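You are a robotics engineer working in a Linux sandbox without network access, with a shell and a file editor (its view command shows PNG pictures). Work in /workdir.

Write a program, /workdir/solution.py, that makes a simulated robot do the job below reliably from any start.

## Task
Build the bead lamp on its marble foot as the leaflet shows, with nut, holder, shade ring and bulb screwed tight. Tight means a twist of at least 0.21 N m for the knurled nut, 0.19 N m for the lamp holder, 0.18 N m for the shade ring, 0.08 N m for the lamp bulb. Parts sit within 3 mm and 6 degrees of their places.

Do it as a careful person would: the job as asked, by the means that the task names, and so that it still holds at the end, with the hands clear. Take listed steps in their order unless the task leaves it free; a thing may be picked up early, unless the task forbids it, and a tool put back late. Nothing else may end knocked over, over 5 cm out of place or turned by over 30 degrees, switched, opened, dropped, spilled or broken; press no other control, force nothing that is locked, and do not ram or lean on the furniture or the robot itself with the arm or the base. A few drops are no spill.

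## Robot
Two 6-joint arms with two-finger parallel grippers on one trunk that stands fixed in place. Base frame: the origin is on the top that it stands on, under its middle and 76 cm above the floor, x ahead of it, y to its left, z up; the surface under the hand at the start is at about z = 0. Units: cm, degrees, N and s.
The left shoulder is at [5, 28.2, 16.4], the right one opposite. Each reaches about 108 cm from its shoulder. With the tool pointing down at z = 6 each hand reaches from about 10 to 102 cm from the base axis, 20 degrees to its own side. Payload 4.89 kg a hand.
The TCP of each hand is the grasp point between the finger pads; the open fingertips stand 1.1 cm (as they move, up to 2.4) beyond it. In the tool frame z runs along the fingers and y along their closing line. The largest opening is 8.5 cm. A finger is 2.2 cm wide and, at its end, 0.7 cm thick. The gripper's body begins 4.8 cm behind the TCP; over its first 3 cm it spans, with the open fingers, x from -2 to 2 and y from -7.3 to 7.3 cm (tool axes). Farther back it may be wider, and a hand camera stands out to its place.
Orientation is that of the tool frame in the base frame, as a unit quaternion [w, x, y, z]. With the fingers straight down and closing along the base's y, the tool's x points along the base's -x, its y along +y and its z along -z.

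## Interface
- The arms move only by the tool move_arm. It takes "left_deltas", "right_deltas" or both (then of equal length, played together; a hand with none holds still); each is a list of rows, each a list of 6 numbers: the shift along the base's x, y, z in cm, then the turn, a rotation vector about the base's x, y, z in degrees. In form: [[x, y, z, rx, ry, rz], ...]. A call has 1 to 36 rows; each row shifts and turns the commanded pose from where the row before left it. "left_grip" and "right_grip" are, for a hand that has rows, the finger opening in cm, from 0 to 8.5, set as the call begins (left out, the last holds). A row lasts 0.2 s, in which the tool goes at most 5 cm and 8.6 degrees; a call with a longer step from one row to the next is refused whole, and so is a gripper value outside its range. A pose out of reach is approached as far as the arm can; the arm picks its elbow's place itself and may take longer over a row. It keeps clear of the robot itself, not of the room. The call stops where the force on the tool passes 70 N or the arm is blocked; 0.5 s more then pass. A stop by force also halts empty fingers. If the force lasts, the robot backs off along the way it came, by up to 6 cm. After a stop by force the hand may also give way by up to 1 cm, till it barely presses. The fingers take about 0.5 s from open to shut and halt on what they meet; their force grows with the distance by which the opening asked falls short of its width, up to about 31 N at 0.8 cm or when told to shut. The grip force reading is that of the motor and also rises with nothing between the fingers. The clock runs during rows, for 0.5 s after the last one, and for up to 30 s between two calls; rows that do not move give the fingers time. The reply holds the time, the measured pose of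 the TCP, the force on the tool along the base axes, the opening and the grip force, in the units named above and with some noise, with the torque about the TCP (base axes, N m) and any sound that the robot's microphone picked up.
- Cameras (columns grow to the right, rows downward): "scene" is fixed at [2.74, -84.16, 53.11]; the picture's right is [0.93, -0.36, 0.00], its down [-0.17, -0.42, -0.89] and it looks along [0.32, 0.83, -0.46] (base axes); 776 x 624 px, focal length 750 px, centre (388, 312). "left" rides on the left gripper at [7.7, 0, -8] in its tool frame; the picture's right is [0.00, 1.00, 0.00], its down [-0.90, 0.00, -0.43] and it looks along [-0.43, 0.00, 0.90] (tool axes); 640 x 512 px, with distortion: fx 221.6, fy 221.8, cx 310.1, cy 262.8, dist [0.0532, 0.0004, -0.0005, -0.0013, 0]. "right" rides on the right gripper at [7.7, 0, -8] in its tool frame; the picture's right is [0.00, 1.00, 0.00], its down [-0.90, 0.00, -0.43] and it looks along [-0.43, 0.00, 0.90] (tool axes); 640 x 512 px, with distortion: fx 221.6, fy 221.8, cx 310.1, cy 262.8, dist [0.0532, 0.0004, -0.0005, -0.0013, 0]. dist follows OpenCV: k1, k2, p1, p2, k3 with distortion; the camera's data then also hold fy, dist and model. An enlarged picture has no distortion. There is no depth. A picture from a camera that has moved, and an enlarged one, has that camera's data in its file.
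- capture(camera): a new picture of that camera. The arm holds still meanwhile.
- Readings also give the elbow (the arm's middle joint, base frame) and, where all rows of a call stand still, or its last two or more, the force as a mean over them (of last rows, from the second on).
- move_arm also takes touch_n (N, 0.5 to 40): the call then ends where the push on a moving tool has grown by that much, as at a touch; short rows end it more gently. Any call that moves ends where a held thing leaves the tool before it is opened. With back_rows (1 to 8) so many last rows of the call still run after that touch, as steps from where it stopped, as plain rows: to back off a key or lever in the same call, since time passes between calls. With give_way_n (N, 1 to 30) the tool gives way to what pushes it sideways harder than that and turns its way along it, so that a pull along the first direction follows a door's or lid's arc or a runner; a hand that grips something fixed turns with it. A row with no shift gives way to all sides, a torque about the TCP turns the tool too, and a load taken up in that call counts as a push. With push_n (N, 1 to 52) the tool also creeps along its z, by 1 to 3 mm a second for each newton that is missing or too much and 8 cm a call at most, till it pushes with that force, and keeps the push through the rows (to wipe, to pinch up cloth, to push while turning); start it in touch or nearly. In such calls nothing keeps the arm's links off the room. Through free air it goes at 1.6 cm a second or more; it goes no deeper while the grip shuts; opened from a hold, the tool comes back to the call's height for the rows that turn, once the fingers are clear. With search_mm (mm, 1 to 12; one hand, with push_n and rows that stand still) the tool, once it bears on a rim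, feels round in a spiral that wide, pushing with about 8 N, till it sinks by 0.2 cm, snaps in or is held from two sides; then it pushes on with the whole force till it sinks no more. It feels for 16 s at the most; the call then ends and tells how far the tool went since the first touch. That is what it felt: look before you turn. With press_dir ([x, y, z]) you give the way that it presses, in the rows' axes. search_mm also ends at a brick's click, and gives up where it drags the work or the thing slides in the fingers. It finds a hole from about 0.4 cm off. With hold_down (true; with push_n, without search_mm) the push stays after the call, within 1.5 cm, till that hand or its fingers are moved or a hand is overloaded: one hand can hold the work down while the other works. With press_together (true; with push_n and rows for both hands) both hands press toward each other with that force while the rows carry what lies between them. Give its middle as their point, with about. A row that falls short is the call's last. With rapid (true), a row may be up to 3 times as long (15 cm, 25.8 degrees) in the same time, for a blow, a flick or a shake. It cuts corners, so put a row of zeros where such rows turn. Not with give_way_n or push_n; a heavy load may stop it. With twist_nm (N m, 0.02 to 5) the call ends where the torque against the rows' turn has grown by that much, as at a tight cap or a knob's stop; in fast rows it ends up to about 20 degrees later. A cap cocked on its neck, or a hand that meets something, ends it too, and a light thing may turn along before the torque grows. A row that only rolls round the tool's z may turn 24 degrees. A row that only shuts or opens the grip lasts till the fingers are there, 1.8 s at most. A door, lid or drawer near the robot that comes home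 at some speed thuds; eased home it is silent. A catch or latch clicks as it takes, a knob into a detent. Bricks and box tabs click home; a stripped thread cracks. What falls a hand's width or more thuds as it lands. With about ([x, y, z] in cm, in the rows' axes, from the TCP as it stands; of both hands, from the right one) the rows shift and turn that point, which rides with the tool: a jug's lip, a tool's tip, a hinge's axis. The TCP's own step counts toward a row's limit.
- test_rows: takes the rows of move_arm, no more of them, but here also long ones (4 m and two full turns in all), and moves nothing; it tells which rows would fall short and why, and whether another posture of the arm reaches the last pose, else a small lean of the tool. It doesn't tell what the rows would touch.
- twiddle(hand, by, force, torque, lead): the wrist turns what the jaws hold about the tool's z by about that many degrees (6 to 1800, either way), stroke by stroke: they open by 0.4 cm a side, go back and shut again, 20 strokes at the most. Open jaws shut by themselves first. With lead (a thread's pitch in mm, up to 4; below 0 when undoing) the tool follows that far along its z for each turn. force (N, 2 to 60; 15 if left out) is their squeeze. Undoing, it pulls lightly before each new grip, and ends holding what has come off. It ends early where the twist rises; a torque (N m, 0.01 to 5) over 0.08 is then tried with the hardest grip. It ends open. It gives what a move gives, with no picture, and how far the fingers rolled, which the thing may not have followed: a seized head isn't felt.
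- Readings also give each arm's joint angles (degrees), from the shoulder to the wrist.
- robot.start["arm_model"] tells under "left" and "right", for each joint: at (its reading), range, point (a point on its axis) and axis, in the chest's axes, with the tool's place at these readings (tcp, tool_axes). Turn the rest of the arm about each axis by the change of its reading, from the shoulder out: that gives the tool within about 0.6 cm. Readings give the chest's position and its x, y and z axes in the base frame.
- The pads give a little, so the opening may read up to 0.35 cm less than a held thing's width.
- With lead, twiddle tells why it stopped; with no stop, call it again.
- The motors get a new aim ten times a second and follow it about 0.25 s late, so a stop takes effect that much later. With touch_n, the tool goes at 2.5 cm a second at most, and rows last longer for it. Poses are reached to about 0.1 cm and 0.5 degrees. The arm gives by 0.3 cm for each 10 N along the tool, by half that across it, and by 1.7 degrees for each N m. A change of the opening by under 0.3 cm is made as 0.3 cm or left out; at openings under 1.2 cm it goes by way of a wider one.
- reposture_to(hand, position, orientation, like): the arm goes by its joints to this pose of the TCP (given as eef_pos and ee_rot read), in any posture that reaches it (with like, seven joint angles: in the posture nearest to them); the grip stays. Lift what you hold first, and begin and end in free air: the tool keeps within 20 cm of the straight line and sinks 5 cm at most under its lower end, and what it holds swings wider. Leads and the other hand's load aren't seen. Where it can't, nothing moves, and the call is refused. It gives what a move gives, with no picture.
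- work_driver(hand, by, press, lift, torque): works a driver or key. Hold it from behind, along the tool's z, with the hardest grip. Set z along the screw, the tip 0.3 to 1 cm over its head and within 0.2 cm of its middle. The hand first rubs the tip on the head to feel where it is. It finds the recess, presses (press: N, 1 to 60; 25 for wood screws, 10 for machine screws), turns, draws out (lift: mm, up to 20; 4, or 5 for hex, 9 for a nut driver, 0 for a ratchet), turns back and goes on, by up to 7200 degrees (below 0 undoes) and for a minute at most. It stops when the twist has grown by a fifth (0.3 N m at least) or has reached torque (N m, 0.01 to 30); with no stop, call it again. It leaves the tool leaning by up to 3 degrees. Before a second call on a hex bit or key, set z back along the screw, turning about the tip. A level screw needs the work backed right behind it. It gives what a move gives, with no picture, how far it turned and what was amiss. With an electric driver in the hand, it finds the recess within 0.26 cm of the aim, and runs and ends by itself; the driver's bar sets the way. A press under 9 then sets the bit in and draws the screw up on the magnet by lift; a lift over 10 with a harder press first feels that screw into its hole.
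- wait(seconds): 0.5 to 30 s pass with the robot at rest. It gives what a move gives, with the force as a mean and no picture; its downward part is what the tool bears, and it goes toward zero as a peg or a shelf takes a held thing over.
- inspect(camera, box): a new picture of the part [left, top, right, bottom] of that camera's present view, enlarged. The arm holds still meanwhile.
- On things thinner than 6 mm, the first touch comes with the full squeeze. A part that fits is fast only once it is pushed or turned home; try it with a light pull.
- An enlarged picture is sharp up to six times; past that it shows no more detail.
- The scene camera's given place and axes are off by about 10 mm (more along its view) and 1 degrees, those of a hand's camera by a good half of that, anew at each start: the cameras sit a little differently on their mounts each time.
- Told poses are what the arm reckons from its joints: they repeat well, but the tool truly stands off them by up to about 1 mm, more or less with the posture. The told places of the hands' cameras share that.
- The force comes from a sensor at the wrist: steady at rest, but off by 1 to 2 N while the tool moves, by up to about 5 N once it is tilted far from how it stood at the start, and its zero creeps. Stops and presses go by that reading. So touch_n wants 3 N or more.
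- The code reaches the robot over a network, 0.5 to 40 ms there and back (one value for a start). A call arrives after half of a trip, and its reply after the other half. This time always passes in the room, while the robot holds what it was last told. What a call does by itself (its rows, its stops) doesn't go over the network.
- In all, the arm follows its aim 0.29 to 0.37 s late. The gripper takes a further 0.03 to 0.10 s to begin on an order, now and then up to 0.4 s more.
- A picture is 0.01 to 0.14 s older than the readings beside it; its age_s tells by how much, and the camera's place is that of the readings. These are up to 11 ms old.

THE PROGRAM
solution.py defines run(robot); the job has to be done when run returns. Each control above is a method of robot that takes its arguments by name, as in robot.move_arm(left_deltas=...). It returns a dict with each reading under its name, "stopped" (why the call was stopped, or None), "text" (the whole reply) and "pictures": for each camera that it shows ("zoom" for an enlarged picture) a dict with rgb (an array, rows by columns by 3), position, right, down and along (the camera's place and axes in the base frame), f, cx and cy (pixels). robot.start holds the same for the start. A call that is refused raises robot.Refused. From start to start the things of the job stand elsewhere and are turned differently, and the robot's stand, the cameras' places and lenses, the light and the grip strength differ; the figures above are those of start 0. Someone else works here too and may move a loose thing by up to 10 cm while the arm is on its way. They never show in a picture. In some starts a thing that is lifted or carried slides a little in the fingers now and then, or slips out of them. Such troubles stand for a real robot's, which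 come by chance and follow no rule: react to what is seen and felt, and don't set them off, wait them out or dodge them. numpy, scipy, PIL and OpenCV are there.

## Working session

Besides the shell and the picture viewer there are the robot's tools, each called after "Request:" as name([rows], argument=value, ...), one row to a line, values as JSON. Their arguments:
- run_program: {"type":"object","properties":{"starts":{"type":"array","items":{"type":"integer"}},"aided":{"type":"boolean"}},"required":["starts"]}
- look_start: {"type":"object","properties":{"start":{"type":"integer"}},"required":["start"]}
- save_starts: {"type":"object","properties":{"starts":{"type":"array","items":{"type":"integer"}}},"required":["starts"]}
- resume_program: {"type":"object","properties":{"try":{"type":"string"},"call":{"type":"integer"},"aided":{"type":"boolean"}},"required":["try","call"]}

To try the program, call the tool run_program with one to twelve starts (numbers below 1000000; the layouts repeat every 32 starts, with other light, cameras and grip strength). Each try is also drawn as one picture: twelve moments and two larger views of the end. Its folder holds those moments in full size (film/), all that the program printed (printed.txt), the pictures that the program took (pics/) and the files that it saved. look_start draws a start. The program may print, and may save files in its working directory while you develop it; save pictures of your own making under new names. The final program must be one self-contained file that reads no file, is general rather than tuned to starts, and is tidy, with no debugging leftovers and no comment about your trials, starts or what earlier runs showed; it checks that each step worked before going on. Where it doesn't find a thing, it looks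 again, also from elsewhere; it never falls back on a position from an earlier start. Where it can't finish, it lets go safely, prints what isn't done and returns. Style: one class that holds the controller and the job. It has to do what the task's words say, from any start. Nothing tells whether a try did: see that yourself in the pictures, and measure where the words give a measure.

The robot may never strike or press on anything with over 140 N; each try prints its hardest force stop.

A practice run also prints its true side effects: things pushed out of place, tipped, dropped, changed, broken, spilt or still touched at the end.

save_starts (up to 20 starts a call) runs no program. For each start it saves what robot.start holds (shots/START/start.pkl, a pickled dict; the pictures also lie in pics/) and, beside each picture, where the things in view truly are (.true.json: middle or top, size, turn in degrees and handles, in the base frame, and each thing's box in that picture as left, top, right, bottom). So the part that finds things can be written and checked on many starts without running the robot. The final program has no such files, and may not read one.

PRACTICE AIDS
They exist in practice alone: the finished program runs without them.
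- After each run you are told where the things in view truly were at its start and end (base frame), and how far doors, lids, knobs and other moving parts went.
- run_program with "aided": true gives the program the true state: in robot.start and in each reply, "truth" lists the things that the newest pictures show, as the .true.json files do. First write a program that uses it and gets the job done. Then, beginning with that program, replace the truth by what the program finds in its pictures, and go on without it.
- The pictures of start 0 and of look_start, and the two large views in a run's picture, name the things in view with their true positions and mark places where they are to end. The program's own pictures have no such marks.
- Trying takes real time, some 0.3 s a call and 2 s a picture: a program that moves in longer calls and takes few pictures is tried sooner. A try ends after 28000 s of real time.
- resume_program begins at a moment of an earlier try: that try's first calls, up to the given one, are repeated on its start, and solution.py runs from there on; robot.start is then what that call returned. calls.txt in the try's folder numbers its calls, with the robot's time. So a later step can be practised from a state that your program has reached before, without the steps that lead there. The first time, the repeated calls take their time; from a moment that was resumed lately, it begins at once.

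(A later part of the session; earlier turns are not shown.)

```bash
                self.go(pose(at_height(self.over_guide(axes, 0).place, self.aim[self.hand].place[2]), axes), step=2.0)
            self.settle(self.over_guide(axes, task.mouth + 0.6, nudge))
            weightless = self.lifting_force()
            lowest = task.thread - 0.4 if task.twist else max(task.seat - 0.3, task.mouth - 0.9)
            touched = self.move(self.over_guide(axes, lowest, nudge), step=0.12, touch_n=4)
            if not self.gripping():
                raise RuntimeError(f'the {task.name} has slipped out')
            gone_in = self.underside() < task.mouth - 0.35
            if task.twist:
                gone_in = gone_in or task.mouth - task.thread < 0.4
                if gone_in and self.underside() > task.thread + 0.3:
                    self.move(self.over_guide(axes, lowest, nudge), step=0.12, touch_n=7)
                if gone_in and self.start_thread(weightless):
                    return
            elif gone_in:
                deepest = self.over_guide(axes, task.seat + 0.05, nudge)
                if task.guide == 'rod tip':
                    deepest.place[2] = max(deepest.place[2], task.mouth - 4.4)
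                if deepest.place[2] < self.aim[self.hand].place[2] - 0.1:
                    self.move(deepest, step=0.4 if not touched else 0.2, touch_n=8)
                return
            self.go(pose(self.aim[self.hand].place + (task.mouth + 0.6 - self.underside()) * UP,
                         self.aim[self.hand].axes), step=0.5)
            self.go(*[pose(self.aim[self.hand].place, turned_to) for turned_to in
                      (self.halfway(self.aim[self.hand], pose(self.aim[self.hand].place, axes)).axes, axes)])
        raise RuntimeError(f'the {task.name} would not go on')

    def in_place(self, task):
        """Backs off and checks by eye that the last part sits at its height on the lamp's axis."""
        thing, others = self.lamp[-1], self.lamp[:-1]
        self.go(pose(at_height(self.aim[self.hand].place, self.safe_height() + 1), self.aim[self.hand].axes), step=2.5)
        views = []
        for offset in ((-2, 0, 0), (2, 8, 0), (2, -8, 0)):
            self.travel(pose(at_height(thing.centre, self.safe_height() + 2) + offset, downward(0)))
            views.append(self.look(thing.centre, np.hypot(thing.shape.radius, thing.shape.height / 2) + 1.5))
            found = self.spot(thing, views[-1], others, 1.0)
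            free = refine(found, views, (0.2, 0.1, 0.1, 0.06), others)
            if (found.score > 0.75 * SEEN and apart(found.centre, thing.centre) < 0.3 + 0.5 * bool(task.twist)
                    and angle(free.axis, UP) < 5 and abs(free.centre[2] - thing.centre[2]) < 0.3):
                self.centre_lamp(found.centre)
                return True
        return False

    # ------------------------------------------------------------ screwing

    def steady_foot(self):
        """Presses the marble down with the shut left hand, so that the foot neither tips nor turns along."""
        if self.steadying:
            return
        out = level(75)
        along, beneath = unit(-out - UP), unit(out - UP)
        axes = np.c_[np.cross(beneath, along), beneath, along]
        touch = pose(at_height(self.lamp[0].centre, MARBLE) + 4.4 * out - 2.38 * along - 0.7 * beneath, axes)
        self.unpark('left')
        self.steadying = [shifted(touch, 2.5 * UP + out), shifted(touch, 13 * out + 18 * UP), self.ready('left')]
        self.go(*self.steadying[1::-1], shifted(touch, 0.5 * UP), hand='left', grip=0)
        stopped = self.act('move_arm', left_deltas=STILL * 8, push_n=30, press_dir=[0, 0, -1], hold_down=True)
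        self.aim['left'] = self.measured('left')
        if stopped or abs(self.aim['left'].place[2] - touch.place[2]) > 0.9:
            raise RuntimeError('the left hand did not land on the marble')

    def free_foot(self):
        if self.steadying:
            way, self.steadying = self.steadying, None
            self.aim['left'] = self.measured('left')
            self.move(*[at for at in way if at.place[2] > self.aim['left'].place[2]], hand='left', step=3.0)
            self.park('left')

    def lifting_force(self):
        self.act('wait', seconds=0.5)
        return self.reading[f'{self.hand}_ft_force'][2]

    def twist(self):
        """The twist against tightening, as the mean of a few readings."""
        readings = []
        for _ in range(3):
            self.act('wait', seconds=0.5)
            readings.append(self.reading[f'{self.hand}_moment'][2])
        return float(np.mean(readings))

    def start_thread(self, weightless):
        """Turns the part in by half a turn under a light push; tells whether it then resists a light pull."""
        offset = carried(self.measured(), self.held).centre - self.measured().place
        self.act('move_arm', right_deltas=[[0, 0, 0, 0, 0, -8.0]] * 25, push_n=4, about=offset.tolist())
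        self.aim['right'] = pushing = self.measured()
        self.move(shifted(pushing, 0.25 * UP), step=0.1)
        taken = self.lifting_force() < weightless - 2
        self.move(shifted(self.aim['right'], -0.2 * UP * taken), step=0.2)
        return taken and self.gripping()

    def screw_tight(self, task):
        """Runs the part down its thread, proves the twist at the wrist and checks the result by eye."""
        shape = SHAPES[task.name]
        height = task.seat + shape.tips + fingertip(shape.grip)
        if apart(self.aim['right'].place, self.lamp[0].centre) > 1:
            self.travel(pose(at_height(self.lamp[0].centre, self.safe_height()), downward(0)), grip=shape.grip + 1.5)
        self.steady_foot()
        for _ in range(7):
            yaw = np.degrees(np.arctan2(-self.aim['right'].axes[0, 1], self.aim['right'].axes[1, 1]))
            self.move(pose(at_height(self.lamp[0].centre, height + 0.1), downward(yaw)), step=0.4, touch_n=6)
            stopped = self.act('twiddle', hand='right', by=900, force=15, lead=0.5, torque=1.3 * task.twist)
            self.aim['right'] = self.measured()
            if stopped and self.proves_tight(task):
                break
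        else:
            raise RuntimeError(f'the {task.name} does not come tight')
        seated = self.in_place(task)
        self.free_foot()
        if not seated:
            raise RuntimeError(f'the {task.name} is not seated')

    def proves_tight(self, task):
        """Grips the part hard and turns on in small steps until it bears well over the twist asked for."""
        if self.reading['right_joint angles'][-1] > 120:
            self.go(pose(self.aim['right'].place, turn(UP, 60) @ self.aim['right'].axes))
        slack = self.twist()
        self.set_fingers(0)
        borne = 0.0
        for _ in range(16):
            borne = self.twist() - slack
            if borne > 1.15 * task.twist + 0.02:
                break
            self.act('move_arm', right_deltas=[[0, 0, 0, 0, 0, -0.5]])
        self.aim['right'] = self.measured()
        self.set_fingers(SHAPES[task.name].grip + 1.2)
        print(f'{task.name}: bears a twist of {borne:.2f} N m')
        return borne > 1.15 * task.twist + 0.02


def run(robot):
    LampBuilder(robot).run()
EOF
cat > hook.py <<'EOF'

# ---- development hook
import time as _time, pickle as _pickle, functools as _ft, sys as _sys, traceback as _tb
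np.set_printoptions(precision=2, suppress=True, linewidth=200)
_NAME={'lamp collar':'collar','lamp spacer':'spacer','knurled nut':'nut','lamp holder':'holder','shade dish':'dish','shade ring':'ring','lamp bulb':'bulb','opal shade':'shade','shade lid':'lid','lamp foot':'foot','oak bead':'oak bead','teal bead':'teal bead','red bead':'red bead'}
_T0=_time.time(); _S={'truth':[], 'views':[], 'depth':0}
def _fmt(v):
    if isinstance(v,Record):
        if hasattr(v,'centre'): return f'<{v.name} {v.centre} t{min(angle(v.axis,UP),angle(v.axis,-UP)):.1f} s{v.score:.2f}>'
        if hasattr(v,'place'): return f'<{v.place} yaw{np.degrees(np.arctan2(-v.axes[0,1],v.axes[1,1])):.0f} lean{angle(v.axes[:,2],-UP):.0f}>'
        if hasattr(v,'seat'): return v.name
        return '<v>'
    if isinstance(v,(list,tuple)): return '['+', '.join(map(_fmt,v))+']'
    if isinstance(v,float): return f'{v:.2f}'
    return str(v)
def _truth(name,c):
    if name=='rod tip': name='foot'
    T=[t for t in _S['truth'] if _NAME.get(t['name'])==name]
    if not T: return ''
    t=min(T,key=lambda t:apart(t['centre'],c)); return f" TRUE d{c-np.array(t['centre'])} t{t['tilt']}"
def _log(self,*a): print(f"[{self.reading['time_s']:.0f}|{_time.time()-_T0:.0f}]",*a,flush=True)
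def _wrap(name,extra=None):
    f=getattr(LampBuilder,name)
    def g(self,*a,**k):
        r=f(self,*a,**k); _log(self,name,_fmt(a)[:90],'->',_fmt(r),extra(self,a,r) if extra else ''); return r
    setattr(LampBuilder,name,g)
_act=LampBuilder.act
def _act2(self,control,**k):
    r=_act(self,control,**k)
    if r or control=='twiddle' or 'push_n' in k or 'sound' in self.reading['text'].lower() or 'heard' in self.reading['text'].lower():
        h=k.get('hand') or ('left' if 'left_deltas' in k else 'right' if 'right_deltas' in k else self.hand); R=self.reading
        ex=' '.join(l for l in R['text'].split('\n') if not l.startswith(('left','right','chest','time_s','truth')))
        _log(self,'  act',control,h,R[h+'_eef_pos'],'F',R[h+'_ft_force'],'Mz',R[h+'_moment'][2],'o',R[h+'_opening'],ex[:170].replace('; the commanded pose is now the measured one','').replace('the force on the tool changed by as much as was asked','touch'))
    return r
LampBuilder.act=_act2
def _zoom(self,box):
    r=self.robot.inspect(camera=self.hand,box=[float(v) for v in box]); _S['truth']=r.get('truth') or []
    v=self.view_of(r['pictures']['zoom']); c=_sys._getframe(1); who=c.f_code.co_name
    if who=='look': who=c.f_back.f_code.co_name
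    d={k:x for k,x in vars(v).items() if k not in('tone','blurred')}
    slim=lambda t:t and (t.name,t.centre.copy(),t.axis.copy())
    d.update(who=who,time=self.reading['time_s'],truth=_S['truth'],held=slim(self.held),lamp=[slim(t) for t in self.lamp],loose=[slim(t) for t in self.loose],task=self.to_do[0].name if self.to_do else None,side=self.hand,n=len(_S['views']))
    _S['views'].append(d); _pickle.dump(_S['views'],open('views.pkl','wb'))
    return v
LampBuilder.zoom=_zoom
_wrap('calibrate',lambda s,a,r:f'{s.hand} {s.mount_error[s.hand]*[57,57,57,1,1,1]}')
_wrap('survey',lambda s,a,r:' '.join(f'{t.name}({t.centre[0]:.0f},{t.centre[1]:.0f} t{angle(t.axis,UP):.0f} s{t.score:.2f})' for t in s.loose))
_wrap('find_foot',lambda s,a,r:_fmt(s.lamp[0]))
_wrap('examine',lambda s,a,r:_truth(r[0].name,r[0].centre) if r[0] else '')
_wrap('close_on',lambda s,a,r:f'{s.hand} o{s.measured().opening} {_fmt(s.held)}')
_wrap('check_hold',lambda s,a,r:_fmt(s.held)+_truth(s.held.name,carried(s.measured(),s.held).centre))
_wrap('sight_guide',lambda s,a,r:f'{s.lamp[0].centre[:2]}'+_truth(s.lamp[-1].name,s.lamp[-1].centre))
_wrap('spot'); _wrap('set_down'); _wrap('start_thread',lambda s,a,r:f'{s.underside():.2f}'); _wrap('lifting_force')
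_wrap('enter',lambda s,a,r:f'underside {s.underside():.2f}')
_wrap('in_place',lambda s,a,r:_truth(s.lamp[-1].name,s.lamp[-1].centre))
_tw=LampBuilder.twist
def _tw2(self):
    r=_tw(self); print(f'{r:.2f}',end=' '); return r
LampBuilder.twist=_tw2
_run=run
def run(robot):
    try: _run(robot)
    except Exception: _tb.print_exc(file=_sys.stdout)
    print('cpu',_time.process_time(),' '*1500)
EOF
cat > mk.sh <<'EOF'
cd /workdir/dev
if [ "$1" = final ]; then cat p1_geometry.py p2_vision.py p3_job.py > ../solution.py; else cat p1_geometry.py p2_vision.py p3_job.py hook.py $1 > ../solution.py; fi
python -m pyflakes ../solution.py 2>/dev/null; python -c "import ast;ast.parse(open('/workdir/solution.py').read())"
EOF
cat > short.py <<'EOF'
del LEAFLET[3:]
EOF
bash mk.sh short.py; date
```

```text
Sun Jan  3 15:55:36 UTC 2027
```

Request:
run_program(starts=[33], aided=true)

```text
start 33: the program ran to its end; ended at 202 s after 148 calls; force stops 0; side effects: none; picture: runs/020_start33/film.png
truly, at the start (base frame, cm): lamp collar middle [39.6, -6.9, 1.4], turned -81.0 degrees; oak bead middle [31.1, -18.3, 2.1], turned 84.0 degrees; lamp spacer middle [17.0, 14.5, 1.1], turned -25.0 degrees; teal bead middle [21.7, 8.1, 1.9], turned -81.0 degrees; lamp spacer middle [19.6, -1.1, 1.0], turned -149.0 degrees; red bead middle [16.4, 24.4, 1.7], turned -82.0 degrees; shade dish middle [30.1, -28.8, 1.4], turned -81.0 degrees; opal shade middle [45.3, -28.9, 4.5], turned 10.0 degrees; shade lid middle [40.7, -16.1, 2.2], turned -81.0 degrees; knurled nut middle [18.0, 32.3, 1.3], turned -81.0 degrees; lamp holder middle [22.6, 22.6, 2.4], turned -47.0 degrees; shade ring middle [22.7, -12.1, 1.6], turned -6.0 degrees; lamp bulb middle [32.1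, -8.8, 3.6], turned -81.0 degrees; lid middle [65.6, 14.5, 10.7], turned 99.0 degrees; teapot lid middle [54.7, 32.4, 12.9], turned 119.0 degrees; tea tin middle [65.6, 14.5, 5.7], turned 99.0 degrees
truly, at the end (base frame, cm): lamp collar middle [33.2, 2.0, 2.4], turned -160.0 degrees; oak bead middle [33.1, 2.0, 4.2], turned 78.0 degrees; lamp spacer middle [33.2, 2.0, 6.0], turned -51.0 degrees; teal bead middle [21.7, 8.1, 1.9], turned -81.0 degrees; lamp spacer middle [19.6, -1.1, 1.0], turned -149.0 degrees; red bead middle [16.4, 24.4, 1.7], turned -82.0 degrees; shade dish middle [30.1, -28.8, 1.4], turned -81.0 degrees; opal shade middle [45.3, -28.9, 4.5], turned 10.0 degrees; shade lid middle [40.7, -16.1, 2.2], turned -81.0 degrees; knurled nut middle [18.0, 32.3, 1.3], turned -81.0 degrees; lamp holder middle [22.6, 22.7, 2.4], turned -47.0 degrees; shade ring middle [22.7, -12.1, 1.6], turned -6.0 degrees; lamp bulb middle [32.1, -8.8, 3.6], turned -81.0 degrees
 0.45] t0.0 s0.00>, <[36.22 16.01  2.54] yaw-0 lean0>] -> [<spacer [36.76 15.78  0.45] t0.0 s0.64>, <v>]  TRUE d[-0.04 -0.02 -0.05] t0
[173|207] close_on [<spacer [36.76 15.78  0.45] t0.0 s0.64>, <[36.76 15.78  2.54] yaw15 lean0>] -> True right o2.4 <spacer [0.01 0.   2.13] t0.1 s0.64>
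[177|213] check_hold [] -> True <spacer [-0.03  0.04  2.13] t0.1 s0.67> TRUE d[ 0.05  0.09 -0.04] t0
[177|214] spot [<oak bead [33.12  2.02  4.2 ] t0.0 s0.00>, <v>, [<foot [33.12  2.02  6.55] t0.0 s0.00>, < -> <oak bead [33.14  2.02  4.2 ] t0.0 s0.69> 
[177|214] sight_guide [spacer] -> True [33.1   1.99] TRUE d[ 0.   -0.01  0.  ] t0
[181|219] lifting_force [] -> 0.20 
[189|232] enter [spacer, [[-1.  0.  0.]
 [ 0.  1.  0.]
 [ 0.  0. -1.]]] -> None underside 6.08
[194|238] spot [<spacer [33.1   1.99  5.95] t0.0 s0.00>, <v>, [<foot [33.1   1.99  6.55] t0.0 s0.00>, <co -> <spacer [33.14  1.93  5.95] t0.0 s0.67> 
[194|238] in_place [spacer] -> True  TRUE d[-0.06 -0.07 -0.05] t0
spacer: done
cpu 20.430704057
```

```bash
cd /workdir; d=$(ls -d runs/* | tail -1); cut -c1-330 $d/printed.txt | sed 's/  */ /g'
```

```text
[14|17] find_foot [] -> None <foot [32.44 2.67 6.55] t0.0 s0.00>
[38|39] calibrate [] -> None right [ 0.53 0.41 0.06 -0.52 0.21 0.5 ]
[47|59] survey [] -> None spacer(17,14 t41 s0.75) collar(40,-7 t2 s0.61) oak bead(31,-18 t0 s0.50)
[64|74] examine [<collar [39.54 -7.03 1.41] t2.0 s0.61>, <[39.54 -7.03 3.23] yaw75 lean0>] -> [<collar [39.53 -6.93 1.35] t0.0 s0.74>, <v>] TRUE d[-0.07 -0.03 -0.05] t0
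[74|86] close_on [<collar [39.53 -6.93 1.35] t0.0 s0.74>, <[39.53 -6.93 3.15] yaw75 lean0>] -> True right o4.15 <collar [-0.01 0. 1.86] t0.3 s0.74>
[78|93] check_hold [] -> True <collar [-0.03 0.08 1.86] t0.3 s0.65> TRUE d[-0.02 0.12 -0.05] t1
[78|94] spot [<foot [32.44 2.67 6.55] t0.0 s0.00>, <v>, [<collar [35.08 2.72 17.15] t0.5 s0.65>]] -> <foot [33.16 2. 6.55] t0.0 s0.59> 
[78|94] sight_guide [collar] -> True [33.15 2.03] TRUE d[-0.05 0.03 -0.05] t0
[82|98] lifting_force [] -> -0.70 
[90|108] enter [collar, [[-1. 0. 0.]
 [ 0. 1. 0.]
 [ 0. 0. -1.]]] -> None underside 6.23
[95|113] spot [<collar [33.15 2.03 2.35] t0.0 s0.00>, <v>, [<foot [33.15 2.03 6.55] t0.0 s0.00>], 1. -> <collar [33.16 1.92 2.35] t0.0 s0.74> 
[95|113] in_place [collar] -> True TRUE d[-0.04 -0.08 -0.05] t0
collar: done
[100|120] examine [<oak bead [ 31.08 -18.46 2.23] t0.5 s0.50>, <[ 31.08 -18.46 3.06] yaw-0 lean0>] -> [<oak bead [ 31.1 -18.31 2.1 ] t0.0 s0.65>, <v>] TRUE d[ 0. -0.01 0. ] t0
[110|131] close_on [<oak bead [ 31.1 -18.31 2.1 ] t0.0 s0.65>, <[ 31.1 -18.31 2.92] yaw-0 lean0>] -> True right o5.52 <oak bead [0.01 0. 0.87] t0.4 s0.65>
[115|137] check_hold [] -> True <oak bead [-0.06 0.07 0.87] t0.4 s0.68> TRUE d[ 0.13 0.05 -0.04] t0
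[115|138] spot [<collar [33.16 1.92 2.35] t0.0 s0.00>, <v>, [<foot [33.16 1.92 6.55] t0.0 s0.00>, <oa -> <collar [33.16 1.92 2.35] t0.0 s0.66> 
[115|138] sight_guide [oak bead] -> True [33.11 2. ] TRUE d[-0.09 -0. -0.05] t0
[118|142] lifting_force [] -> -0.10 
[122|146] act move_arm right [33.05, 1.94, 14.7] F [0.8, 1.0, -1.0] Mz -0.01 o 5.52 stopped in row 13 (right hand): touch; the commanded pose now lies on the row's line, as far along as the tool got
[129|160] enter [oak bead, [[-1. 0. 0.]
 [ 0. 1. 0.]
 [ 0. 0. -1.]]] -> None underside 6.78
[135|166] spot [<oak bead [33.11 2. 4.2 ] t0.0 s0.00>, <v>, [<foot [33.11 2. 6.55] t0.0 s0.00>, < -> <oak bead [33.12 2.02 4.2 ] t0.0 s0.67> 
[135|166] in_place [oak bead] -> True TRUE d[0.02 0.02 0. ] t0
oak bead: done
[140|172] examine [<spacer [16.95 14.32 1.17] t41.4 s0.75>, <[16.9 14.31 3.67] yaw15 lean0>] -> [<spacer [16.96 14.47 1.08] t40.5 s0.79>, <v>] TRUE d[-0.04 -0.03 -0.02] t42
[149|182] close_on [<spacer [16.96 14.47 1.08] t40.5 s0.79>, <[16.91 14.46 3.57] yaw15 lean0>] -> True right o2.33 <spacer [-0.05 0. 2.5 ] t40.2 s0.79>
[159|193] set_down [] -> None 
[163|199] examine [<spacer [36.22 16.01 0.45] t0.0 s0.00>, <[36.22 16.01 2.54] yaw-0 lean0>] -> [<spacer [36.76 15.78 0.45] t0.0 s0.64>, <v>] TRUE d[-0.04 -0.02 -0.05] t0
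[173|207] close_on [<spacer [36.76 15.78 0.45] t0.0 s0.64>, <[36.76 15.78 2.54] yaw15 lean0>] -> True right o2.4 <spacer [0.01 0. 2.13] t0.1 s0.64>
[177|213] check_hold [] -> True <spacer [-0.03 0.04 2.13] t0.1 s0.67> TRUE d[ 0.05 0.09 -0.04] t0
[177|214] spot [<oak bead [33.12 2.02 4.2 ] t0.0 s0.00>, <v>, [<foot [33.12 2.02 6.55] t0.0 s0.00>, < -> <oak bead [33.14 2.02 4.2 ] t0.0 s0.69> 
[177|214] sight_guide [spacer] -> True [33.1 1.99] TRUE d[ 0. -0.01 0. ] t0
[181|219] lifting_force [] -> 0.20 
[189|232] enter [spacer, [[-1. 0. 0.]
 [ 0. 1. 0.]
 [ 0. 0. -1.]]] -> None underside 6.08
[194|238] spot [<spacer [33.1 1.99 5.95] t0.0 s0.00>, <v>, [<foot [33.1 1.99 6.55] t0.0 s0.00>, <co -> <spacer [33.14 1.93 5.95] t0.0 s0.67> 
[194|238] in_place [spacer] -> True TRUE d[-0.06 -0.07 -0.05] t0
spacer: done
cpu 20.430704057 
```

```bash
cd /workdir/dev && cat mk.sh && cat p1_geometry.py && wc -l p*.py hook.py
```

```text
cd /workdir/dev
if [ "$1" = final ]; then cat p1_geometry.py p2_vision.py p3_job.py > ../solution.py; else cat p1_geometry.py p2_vision.py p3_job.py hook.py $1 > ../solution.py; fi
python -m pyflakes ../solution.py 2>/dev/null; python -c "import ast;ast.parse(open('/workdir/solution.py').read())"
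"""Builds the bead lamp on its marble foot. Units are cm, degrees, N and N m, in the base frame."""
from types import SimpleNamespace as Record

import cv2
import numpy as np
from numpy.lib.stride_tricks import sliding_window_view
from scipy.optimize import least_squares
from scipy.spatial.transform import Rotation

X, Y, UP = np.eye(3)
BOARD = 0.8
MARBLE = 1.8


# ---------------------------------------------------------------- geometry

def unit(v):
    v = np.asarray(v, float)
    return v / (np.linalg.norm(v, axis=-1, keepdims=True) + 1e-12)


def level(azimuth):
    """The level unit vector at this azimuth."""
    return np.array([np.cos(np.radians(azimuth)), np.sin(np.radians(azimuth)), 0.0])


def turn(axis, degrees):
    return Rotation.from_rotvec(unit(axis) * np.radians(degrees)).as_matrix()


def angle(a, b):
    return float(np.degrees(np.arccos(np.clip(unit(a) @ unit(b), -1, 1))))


def swing(a, b):
    """The smallest rotation that takes direction a to direction b."""
    normal = np.cross(a, b)
    return turn(normal if np.linalg.norm(normal) > 1e-9 else np.cross(a, [0.6, 0.8, 0.0]), angle(a, b))


def downward(yaw):
    """Tool axes with the fingers straight down; at yaw 0 the camera is on the robot's side."""
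    return turn(UP, yaw) @ np.diag([-1.0, 1.0, -1.0])


def apart(a, b):
    """Distance between two places, seen from above."""
    return float(np.hypot(a[0] - b[0], a[1] - b[1]))


def at_height(place, z):
    return np.array([place[0], place[1], z], float)


# ---------------------------------------------------------------- the parts

def turned(profile, colour, grip=0.0, tips=0.15):
    """A turned part, from its half section as (radius, height) corners, counter-clockwise.

    grip is its width between the fingers, tips the height of the fingertips over its underside.
    """
    corners = np.array(profile, float)
    radius, height = corners.max(axis=0)
    corners[:, 1] -= height / 2
    sides = np.roll(corners, -1, axis=0) - corners
    normals = unit(sides[:, ::-1] * [1, -1])
    before = np.roll(normals, 1, axis=0)
    solid = np.zeros((int(height * 50) + 4, int(radius * 50) + 3), np.uint8)
    cv2.fillPoly(solid, [np.round((corners + [0, height / 2 + 0.02]) * 800).astype(np.int32)], 1, shift=4)
    return Record(corners=corners, sides=sides, normals=normals, rounded=unit(normals + before),
                  sharp=(normals * before).sum(axis=1) < 0.87, radius=radius, height=height,
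                  solid=solid > 0, colour=colour, grip=grip or 2 * radius, tips=tips)


def bead(diameter, height, colour):
    """A bead with flat ends, a rounded flank and a chamfered bore."""
    flat = diameter / 4
    arc = np.radians(np.linspace(-90, 90, 15))
    flank = np.c_[flat + flat * np.cos(arc), height / 2 * (1 + np.sin(arc))]
    bore = [(0.65, height), (0.55, height - 0.12), (0.55, 0.12), (0.65, 0)]
    return turned([*flank, *bore], colour)


def pear():
    """The bulb: a screw base, a tapering neck and a round globe."""
    arc = np.radians(np.linspace(-30, 90, 11))
    globe = np.c_[1.6 * np.cos(arc), 4.0 + 1.6 * np.sin(arc)].round(3)
    base = [(0, 0), (0.25, 0), (0.64, 0.35), (0.68, 1.65), (0.78, 1.9), (0.95, 2.45)]
    return turned(base + [*globe], 'white', tips=2.5)


SHAPES = {
    'foot': turned([(0, 0), (5.5, 0), (5.5, 1.5), (5.45, 1.66), (5.33, 1.77), (5.2, 1.8), (0.5, 1.8), (0.5, 13.0),
                    (0.4, 13.1), (0, 13.1)], 'white'),
    'rod tip': turned([(0, 0), (0.5, 0), (0.5, 2.1), (0.4, 2.2), (0, 2.2)], 'brass'),
    'collar': turned([(0.55, 0), (2.1, 0), (2.1, 0.8), (1.3, 1.02), (0.55, 1.1)], 'brass'),
    'oak bead': bead(5.6, 2.6, 'wood'),
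    'spacer': turned([(0.55, 0), (1.195, 0), (1.195, 0.9), (0.64, 0.9), (0.55, 0.78)], 'steel'),
    'teal bead': bead(4.4, 2.2, 'teal'),
    'red bead': bead(3.5, 1.7, 'red'),
    'nut': turned([(0.52, 0), (1.45, 0), (1.45, 1.0), (0.6, 1.0), (0.52, 0.9)], 'brass', tips=0.3),
    'holder': turned([(0, 0), (1.8, 0), (1.8, 1.2), (1.38, 1.2), (1.38, 3.08), (1.27, 3.2), (0.87, 3.2),
                      (0.76, 3.08), (0.76, 1.8), (0, 1.8)], 'black', grip=2.75, tips=1.75),
    'dish': turned([(1.45, 0), (4.15, 0), (4.15, 1.2), (3.92, 1.2), (3.83, 1.1), (3.83, 0.5), (3.6, 0.25),
                    (1.45, 0.25)], 'brass', grip=0.35, tips=0.5),
    'ring': turned([(1.43, 0), (2.0, 0), (2.0, 1.6), (1.52, 1.6), (1.43, 1.5)], 'white', tips=0.6),
    'bulb': pear(),
    'shade': turned([(3.45, 0), (3.76, 0), (3.76, 7.4), (3.45, 7.4)], 'white', tips=4.2),
    'lid': turned([(0, 0), (3.35, 0), (3.35, 0.6), (4.1, 0.6), (4.1, 1.05), (3.98, 1.2), (0.76, 1.2), (0.76, 2.58),
                   (0.66, 2.7), (0, 2.7)], 'wood', grip=1.56, tips=1.45),
    'bulb stand': turned([(0.8, 0), (1.25, 0), (1.25, 1.6), (0.8, 1.6)], 'board'),
}


def part(name, centre, axis=UP, score=0.0):
    return Record(name=name, shape=SHAPES[name], centre=np.array(centre, float), axis=unit(axis), score=score)


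def inside(thing, points):
    """Which of the points lie in the thing's material."""
    offset = points - thing.centre
    along = offset @ thing.axis
    radial = np.sqrt(np.maximum((offset * offset).sum(axis=-1) - along * along, 0))
    solid = thing.shape.solid
    rows = np.clip(np.round((along + thing.shape.height / 2) * 50 + 1), 0, solid.shape[0] - 1).astype(int)
    return solid[rows, np.minimum(np.round(radial * 50), solid.shape[1] - 1).astype(int)]


def depth_below(shape, axis):
    """How far the shape's lowest point lies below its centre."""
    return float((shape.corners[:, 0] * np.hypot(axis[0], axis[1]) - shape.corners[:, 1] * axis[2]).max())


def fingertip(opening):
    """How far the fingertips stand beyond the TCP."""
    return float(np.interp(opening, [0, 1.3, 2.5, 4, 5.5, 7, 8.5], [2.38, 2.43, 2.39, 2.23, 2.0, 1.61, 1.08]))


def in_fingers(hand, points):
    """Which of the points lie in the fingers of a hand, given as place, axes and opening."""
    x, y, z = np.moveaxis((points - hand.place) @ hand.axes, -1, 0)
    behind = fingertip(hand.opening) - z
    out = np.abs(y) - hand.opening / 2
    return (behind > -0.1) & (np.abs(x) < 1.25) & (out > -0.08) & (out < 0.9 + 0.4 * behind)

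  145 p1_geometry.py
  341 p2_vision.py
  791 p3_job.py
   64 hook.py
 1341 total
```

```bash
cd /workdir/dev && cat p2_vision.py
```

```text
# ---------------------------------------------------------------- pictures

SCALE = 8.0
# Mean and spread of log(R/G), log(B/G) and log(G), each relative to the table top.
COLOURS = {
    'brass': ((0.03, -0.80, -0.10), (0.20, 0.42, 0.90)),
    'wood': ((0.06, -0.10, -0.15), (0.09, 0.14, 0.45)),
    'steel': ((-0.12, 0.22, -0.10), (0.20, 0.28, 1.00)),
    'teal': ((-0.85, 0.37, -0.40), (0.35, 0.15, 0.60)),
    'red': ((0.72, 0.27, -0.90), (0.30, 0.18, 0.60)),
    'black': ((-0.18, 0.32, -1.15), (0.10, 0.14, 0.42)),
    'white': ((-0.16, 0.22, 0.10), (0.09, 0.13, 0.50)),
    'board': ((-0.04, 0.08, -0.40), (0.08, 0.10, 0.40)),
}


def project(view, points):
    local = (points - view.eye) @ view.axes.T
    return local[..., :2] / np.maximum(local[..., 2:], 1e-3) * view.f + view.middle


def onto_plane(view, pixels, z):
    rays = np.c_[(pixels - view.middle) / view.f, np.ones(len(pixels))] @ view.axes
    return view.eye + rays * ((z - view.eye[2]) / rays[:, 2])[:, None]


def remounted(view, error):
    """The view with the camera's mounting error (a turn and a shift in its own axes) taken out."""
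    return Record(**{**vars(view), 'eye': view.eye + error[3:] @ view.axes,
                     'axes': Rotation.from_rotvec(error[:3]).as_matrix() @ view.axes})


def framed(view, points, margin=2):
    pixels = project(view, points)
    return ((pixels > margin) & (pixels < np.array(view.tone.shape[1::-1]) - 1 - margin)).all(axis=-1)


def tones(rgb):
    return np.log(rgb.astype(np.float32) + 12)


def smoothed(view, blur):
    """The view's tones, blurred by about this many pixels."""
    grade = max(int(round(2 * np.log2(max(blur, 0.1) / 0.7))), 0)
    if grade not in view.blurred:
        view.blurred[grade] = cv2.GaussianBlur(view.tone, (0, 0), 0.7 * 2 ** (grade / 2))
    return view.blurred[grade]


def sample(view, points, blur):
    pixels = project(view, points).astype(np.float32)
    return cv2.remap(smoothed(view, blur), pixels, None, cv2.INTER_LINEAR, borderMode=cv2.BORDER_REPLICATE)


def likeness(tone, colour):
    """How well pixels, with the table's tone taken off, agree with a colour: 0 to 1."""
    red, green, blue = np.moveaxis(tone, -1, 0)
    mean, spread = COLOURS[colour]
    off = (np.stack([red - green, blue - green, green], axis=-1) - mean) / spread
    return 1 / (1 + ((off * off).sum(axis=-1) / 4) ** 2)


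def unhidden(view, points, things):
    """Which points the camera sees past these things and past its own fingers."""
    rays = unit(view.eye - points)[:, None]
    hidden = np.zeros(len(points), bool)
    for thing in things:
        top = thing.centre[2] + depth_below(thing.shape, -thing.axis)
        length = np.maximum(top - points[:, 2:], 0) / np.maximum(rays[:, :, 2], 0.2)
        steps = np.linspace(0.2, 1, 10 + int(4 * thing.shape.height)) ** 2 * length + 0.05
        hidden |= inside(thing, points[:, None] + rays * steps[..., None]).any(axis=1)
    if len(points) and np.linalg.norm(points[0] - view.hand.place) < 16:
        hidden |= in_fingers(view.hand, points[:, None] + rays * np.arange(0.1, 14, 0.35)[:, None]).any(axis=1)
    return ~hidden


def edges(view, thing, others=(), count=40):
    """Points on the thing's visible creases and outline, and for each the direction across that edge."""
    shape = thing.shape
    frame = swing(UP, thing.axis)
    eye = (view.eye - thing.centre) @ frame
    reach, bearing = np.hypot(eye[0], eye[1]), np.arctan2(eye[1], eye[0])
    (r, z), (nr, nz) = shape.corners.T, shape.normals.T

    round_about = (np.arange(count) + 0.5) * 2 * np.pi / count
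    facing = nr[:, None] * (reach * np.cos(round_about) - r[:, None]) + (nz * (eye[2] - z))[:, None] > 0
    on_edge = (facing != np.roll(facing, 1, axis=0)) | (shape.sharp[:, None] & facing)
    corner, step = np.nonzero(on_edge & (r[:, None] > 0))
    section, normal, phase = shape.corners[corner], shape.rounded[corner], round_about[step]
    crease = shape.sharp[corner]

    grazing = (r * nr - nz * (eye[2] - z)) / np.where(np.abs(nr) > 0.05, nr * reach + 1e-9, 1e-9)
    lengths = np.linalg.norm(shape.sides, axis=1)
    for side in np.nonzero((np.abs(grazing) < 1) & (lengths > 0.25) & (r > 0))[0]:
        n = int(min(lengths[side] / 0.25, count / 3))
        line = shape.corners[side] + np.outer((np.arange(n) + 0.5) / n, shape.sides[side])
        section = np.r_[section, line, line]
        normal = np.r_[normal, np.tile(shape.normals[side], (2 * n, 1))]
        phase = np.r_[phase, np.repeat([1, -1], n) * np.arccos(grazing[side])]
        crease = np.r_[crease, np.zeros(2 * n, bool)]

    outward = np.c_[np.cos(phase + bearing), np.sin(phase + bearing), 0 * phase] @ frame.T
    points = thing.centre + outward * section[:, :1] + thing.axis * section[:, 1:]
    normal = outward * normal[:, :1] + thing.axis * normal[:, 1:]
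    rays = unit(points - view.eye)
    across = np.where(crease[:, None], np.cross(np.cross(thing.axis, outward), rays), normal)
    across = unit(across - rays * (across * rays).sum(axis=1, keepdims=True))
    seen = unhidden(view, points + 0.05 * normal, [thing, *others])
    return points[seen], across[seen]


def surface(thing, spacing=0.3):
    """Points spread evenly just over the thing's surface."""
    shape = thing.shape
    rings = []
    for corner, side, normal in zip(shape.corners, shape.sides, shape.normals):
        n = int(np.linalg.norm(side) / spacing + 0.7)
        for share in (np.arange(n) + 0.5) / max(n, 1):
            r, z = corner + share * side + 0.04 * normal
            phase = np.linspace(0, 2 * np.pi, max(int(2 * np.pi * r / spacing), 0), endpoint=False)
            rings.append(np.c_[r * np.cos(phase), r * np.sin(phase), np.full(len(phase), z)])
    return thing.centre + np.concatenate(rings) @ swing(UP, thing.axis).T


def contrast(view, points, across, span):
    """Edge strength (0 to 1) along each point's cross direction, and the offsets where it was read."""
    pixel = np.linalg.norm(points.mean(axis=0) - view.eye) / view.f
    step = max(span / 10, 0.6 * pixel)
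    n = max(int(span / step + 0.5), 2)
    offsets = np.arange(-n - 1, n + 2) * step
    line = points[:, None] + across[:, None] * offsets[:, None]
    along = (np.cross(across, unit(points - view.eye)) * step)[:, None]
    left, mid, right = (sample(view, line + k * along, 0.8 * step / pixel) for k in (-1, 0, 1))
    tone = (left + mid + right) / 3
    rise = np.linalg.norm(tone[:, 2:] - tone[:, :-2], axis=-1)
    slant = np.linalg.norm(left - right, axis=-1)[:, 1:-1]
    rise = np.maximum(rise - slant, 0)
    return rise / (rise + 0.1), offsets[1:-1]


def refine(thing, views, spans=(0.3, 0.2, 0.2, 0.1, 0.1, 0.06), others=(), free=(1, 1, 1, 1)):
    """Moves the thing onto the edges in the views. free weighs its freedom in x, y, z and tilt."""
    thing = part(thing.name, thing.centre, thing.axis)
    for span in spans:
        sideways = swing(UP, thing.axis)[:, :2]
        rows, gaps, weights = [], [], []
        for view in views:
            points, across = edges(view, thing, others, 56)
            keep = framed(view, points)
            if keep.sum() < 10:
                continue
            points, across = points[keep], across[keep]
            strength, offsets = contrast(view, points, across, span)
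            low, mid, high = strength[:, :-2], strength[:, 1:-1], strength[:, 2:]
            peaks = mid * ((mid >= low) & (mid > high)) * np.exp(-(offsets[1:-1] / offsets[-1]) ** 2)
            best = np.arange(len(points)), peaks.argmax(axis=1)
            bend = np.minimum((low - 2 * mid + high)[best], -1e-6)
            shift = np.clip((low - high)[best] / (2 * bend), -0.5, 0.5)
            gaps.append(offsets[1:-1][best[1]] + shift * (offsets[1] - offsets[0]))
            rows.append(np.c_[across, np.cross(points - thing.centre, across) @ sideways])
            weights.append(peaks[best] ** 2)
        if not rows:
            break
        freedom = np.array([*free, free[3]], float)
        rows, gaps, weights = np.concatenate(rows) * freedom, np.concatenate(gaps), np.concatenate(weights)
        change = np.zeros(5)
        for tolerance in (span, span / 2, span / 3, span / 4):
            weighted = rows.T * weights / (1 + ((gaps - rows @ change) / tolerance) ** 2) ** 2
            change = np.linalg.solve(weighted @ rows + 0.05 * np.eye(5), weighted @ gaps)
        change *= freedom
        thing.centre = thing.centre + change[:3]
        thing.axis = Rotation.from_rotvec(sideways @ change[3:]).apply(thing.axis)
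    thing.score = agreement(thing, views, others)
    return thing


def agreement(thing, views, others=()):
    """How well the views show this thing at this pose, by its edges and its colour: 0 to 1."""
    found, shades, wanted = [], [], 0
    skin = surface(thing, thing.shape.radius / 5)
    for view in views:
        points, across = edges(view, thing, others)
        keep = framed(view, points)
        wanted = max(wanted, len(points))
        if keep.sum() < 10:
            continue
        strength, offsets = contrast(view, points[keep], across[keep], 0.15)
        near = np.abs(offsets) <= max(0.05, offsets[1] - offsets[0]) * 1.01
        radial = np.linalg.norm(np.cross(points[keep] - thing.centre, thing.axis), axis=1)
        found.append(np.c_[strength[:, near].max(axis=1) - 0.5 * strength.min(axis=1), radial])
        seen = skin[unhidden(view, skin, [thing, *others]) & framed(view, skin)]
        if len(seen):
            shades.append(likeness(sample(view, seen[None], 1)[0] - view.table, thing.shape.colour))
    if not shades:
        return 0.0
    support, radial = np.concatenate(found).T
    outer = radial > 0.6 * thing.shape.radius
    support = min(support[group].mean() for group in (outer, ~outer) if group.mean() > 0.15)
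    colour = min(0.1 + 1.4 * np.concatenate(shades).mean(), 1)
    return float(support * colour * min(len(radial) / (0.8 * wanted), 1))


def overhead(view, low, high, z):
    """The part of the view between two corners on the plane z, as seen straight down, with its edge maps."""
    height = view.eye[2] - z
    top = Record(eye=view.eye, axes=np.array([Y, X, -UP]), f=height * SCALE, hand=view.hand, z=z, source=view,
                 middle=(view.eye[1::-1] - np.array(low[1::-1])) * SCALE)
    grid = np.stack(np.meshgrid(np.arange(low[0], high[0], 1 / SCALE), np.arange(low[1], high[1], 1 / SCALE), [z],
                                indexing='ij'), axis=-1)[:, :, 0]
    top.tone = sample(view, grid, 0.5 * view.f / top.f) - view.table
    top.valid = framed(view, grid, 3)
    gx, gy = (cv2.Sobel(top.tone, cv2.CV_32F, k, 1 - k) / 4 for k in (1, 0))
    top.maps = []
    for phase in np.arange(8) * np.pi / 8:
        rise = np.linalg.norm(gx * np.cos(phase) + gy * np.sin(phase), axis=-1)
        slant = np.linalg.norm(gy * np.cos(phase) - gx * np.sin(phase), axis=-1)
        rise = np.maximum(rise - slant, 0) * top.valid
        top.maps.append(cv2.dilate((255 * rise / (rise + 0.15)).astype(np.uint8), np.ones((2, 2), np.uint8)))
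    top.maps = np.array(top.maps)
    return top


def slide(top, thing, reach, others=()):
    """Slides the thing's edges over the overhead view, up to reach each way; gives it at its best place."""
    points, across = edges(top, thing, others, 24)
    half = int(reach * SCALE)
    column, row = (np.ceil(project(top, points)).astype(int) - half).T
    size = 2 * half + 1
    keep = (row >= 0) & (column >= 0) & (row + size <= top.maps.shape[1]) & (column + size <= top.maps.shape[2])
    if keep.sum() < 8:
        return thing
    bins = np.round(np.arctan2(across @ X, across @ Y) * 8 / np.pi).astype(int) % 8
    windows = sliding_window_view(top.maps, (size, size), axis=(1, 2))
    votes = windows[bins[keep], row[keep], column[keep]].sum(axis=0, dtype=np.int32)
    best = np.unravel_index(votes.argmax(), votes.shape)
    shift = (np.array(best) - half) / SCALE * (top.eye[2] - thing.centre[2]) / (top.eye[2] - top.z)
    return part(thing.name, thing.centre + [*shift, 0], thing.axis, votes.max() / 255 / len(points))


def resting_poses(name, place):
    """The ways in which a part may rest about a place: flat, or leaning on the edge of a board."""
    shape = SHAPES[name]
    if name in ('foot', 'bulb stand'):
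        return [part(name, at_height(place, shape.height / 2 + (0 if name == 'foot' else BOARD)))]
    tilt, count = (77, 18) if name == 'bulb' else (10, 6) if shape.radius > 3 else (24, 8)
    leans = [(0, 0)] + [(tilt, 360 * k / count) for k in range(count)]
    if shape.radius < 1.8 and name != 'bulb':
        leans += [(40, 36 * k) for k in range(10)]
    axes = [turn(level(azimuth), tilt) @ UP for tilt, azimuth in leans]
    return [part(name, at_height(place, depth_below(shape, axis) + (BOARD if k == 0 or name == 'bulb' else 0.1)), axis)
            for k, axis in enumerate(axes)]


def plausible(thing):
    """Whether a part at this pose rests on the table or on a board."""
    return -0.5 < thing.centre[2] - depth_below(thing.shape, thing.axis) < BOARD + 0.6


def candidates(name, tops, others=(), count=6):
    """The likeliest poses of a part in these overhead views, best first."""
    shape, rough = SHAPES[name], []
    for top in tops:
        width = int(1.4 * shape.radius * SCALE)
        fill = cv2.blur(likeness(top.tone, shape.colour).astype(np.float32) * top.valid, (width, width))
        busy = cv2.blur(top.maps.max(axis=0), (2 * width, 2 * width))
        promising = (fill > 0.15) & (busy > 20)
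        tile = int(6 * SCALE)
        for row in range(0, fill.shape[0], tile):
            for column in range(0, fill.shape[1], tile):
                if promising[row:row + tile, column:column + tile].any():
                    place = onto_plane(top, np.array([[column, row]]) + tile / 2, shape.height / 2 + BOARD)[0]
                    poses = resting_poses(name, place)
                    tried = [slide(top, pose, 3.2) for pose in poses]
                    rough += sorted(tried, key=lambda t: -t.score)[:2]
    views = [top.source for top in tops]
    found, starts = [], []
    for thing in sorted(rough, key=lambda t: -t.score):
        if sum(apart(thing.centre, start) < 1 for start in starts) < 3 and len(starts) < 4 * count:
            starts.append(thing.centre)
            found.append(refine(thing, views, (0.35, 0.25, 0.2, 0.15), others, (1, 1, 0.3, 0.5)))
    distinct = []
    for thing in sorted(filter(plausible, found), key=lambda t: -t.score):
        if all(apart(thing.centre, other.centre) > shape.radius for other in distinct):
            distinct.append(thing)
    return distinct[:count]


def closest_fit(guess, views, others=()):
    """The resting pose near a guess that close views agree with best; flat wins where it does about as well."""
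    if guess.name == 'bulb' and guess.axis[2] > 0.9:
        others = [*others, part('bulb stand', at_height(guess.centre, BOARD + 0.8))]
    size = guess.shape.radius + guess.shape.height / 2 + 4
    top = overhead(views[-1], guess.centre - size, guess.centre + size, guess.centre[2])
    rough = [slide(top, pose, 2) for pose in resting_poses(guess.name, guess.centre)]
    starts = [guess, rough[0], *sorted(rough[1:], key=lambda t: -t.score)[:3]]
    fits = [refine(start, views, (0.4, 0.3, 0.2, 0.2, 0.1, 0.1, 0.06), others) for start in starts]
    best = max(fits, key=lambda t: t.score * plausible(t))
    if angle(best.axis, UP) < (15 if guess.name == 'bulb' else 6 if best.shape.radius > 3 else 10):
        floor = BOARD if best.centre[2] - best.shape.height / 2 > BOARD / 2 else 0
        flat = part(best.name, at_height(best.centre, floor + best.shape.height / 2))
        flat = refine(flat, views, (0.15, 0.1, 0.06), others, (1, 1, 0, 0))
        if flat.score > 0.8 * best.score or angle(best.axis, UP) < 4:
            return part(flat.name, flat.centre, UP, max(flat.score, best.score))
    return best


def mounting_error(views, foot):
    """The camera's mounting error that makes the veins of the marble agree between views, and what is left."""
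    sift = cv2.SIFT_create(contrastThreshold=0.01, enable_precise_upscale=True)
    ticks = np.arange(-7, 7, 0.04)
    grid = np.stack(np.meshgrid(foot[0] + ticks, foot[1] + ticks, [MARBLE], indexing='ij'), axis=-1)[:, :, 0]
    disc = (np.linalg.norm(grid[..., :2] - foot[:2], axis=-1) < 5.5).astype(np.uint8)
    features = []
    for view in views:
        grey = np.exp(sample(view, grid, 0.7).mean(axis=-1)) - 12
        keys, descriptors = sift.detectAndCompute(grey.clip(0, 255).astype(np.uint8), disc)
        if len(keys) > 10:
            spots = grid[0, 0] + 0.04 * np.array([(key.pt[1], key.pt[0], 0) for key in keys])
            features.append((view, spots, descriptors))
    pairs = []
    for i, (first, spots_a, descriptors_a) in enumerate(features):
        for second, spots_b, descriptors_b in features[:i]:
            matches = cv2.BFMatcher().knnMatch(descriptors_a, descriptors_b, k=2)
            good = np.array([(a.queryIdx, a.trainIdx) for a, b in matches if a.distance < 0.7 * b.distance])
            if len(good) > 5:
                a, b = spots_a[good[:, 0]], spots_b[good[:, 1]]
                alike = np.linalg.norm(a - b - np.median(a - b, axis=0), axis=1) < 0.5
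                if alike.any():
                    pairs.append((first, project(first, a[alike]), second, project(second, b[alike])))
    if len(pairs) < 8:
        return np.zeros(6), np.inf

    def mismatch(error):
        return np.concatenate([onto_plane(remounted(first, error), a, MARBLE)
                               - onto_plane(remounted(second, error), b, MARBLE)
                               for first, a, second, b in pairs])[:, :2].ravel()

    fit = least_squares(mismatch, np.zeros(6), loss='soft_l1', f_scale=0.02, x_scale=[0.01] * 3 + [0.5] * 3)
    return fit.x, float(np.median(np.abs(fit.fun)))
```

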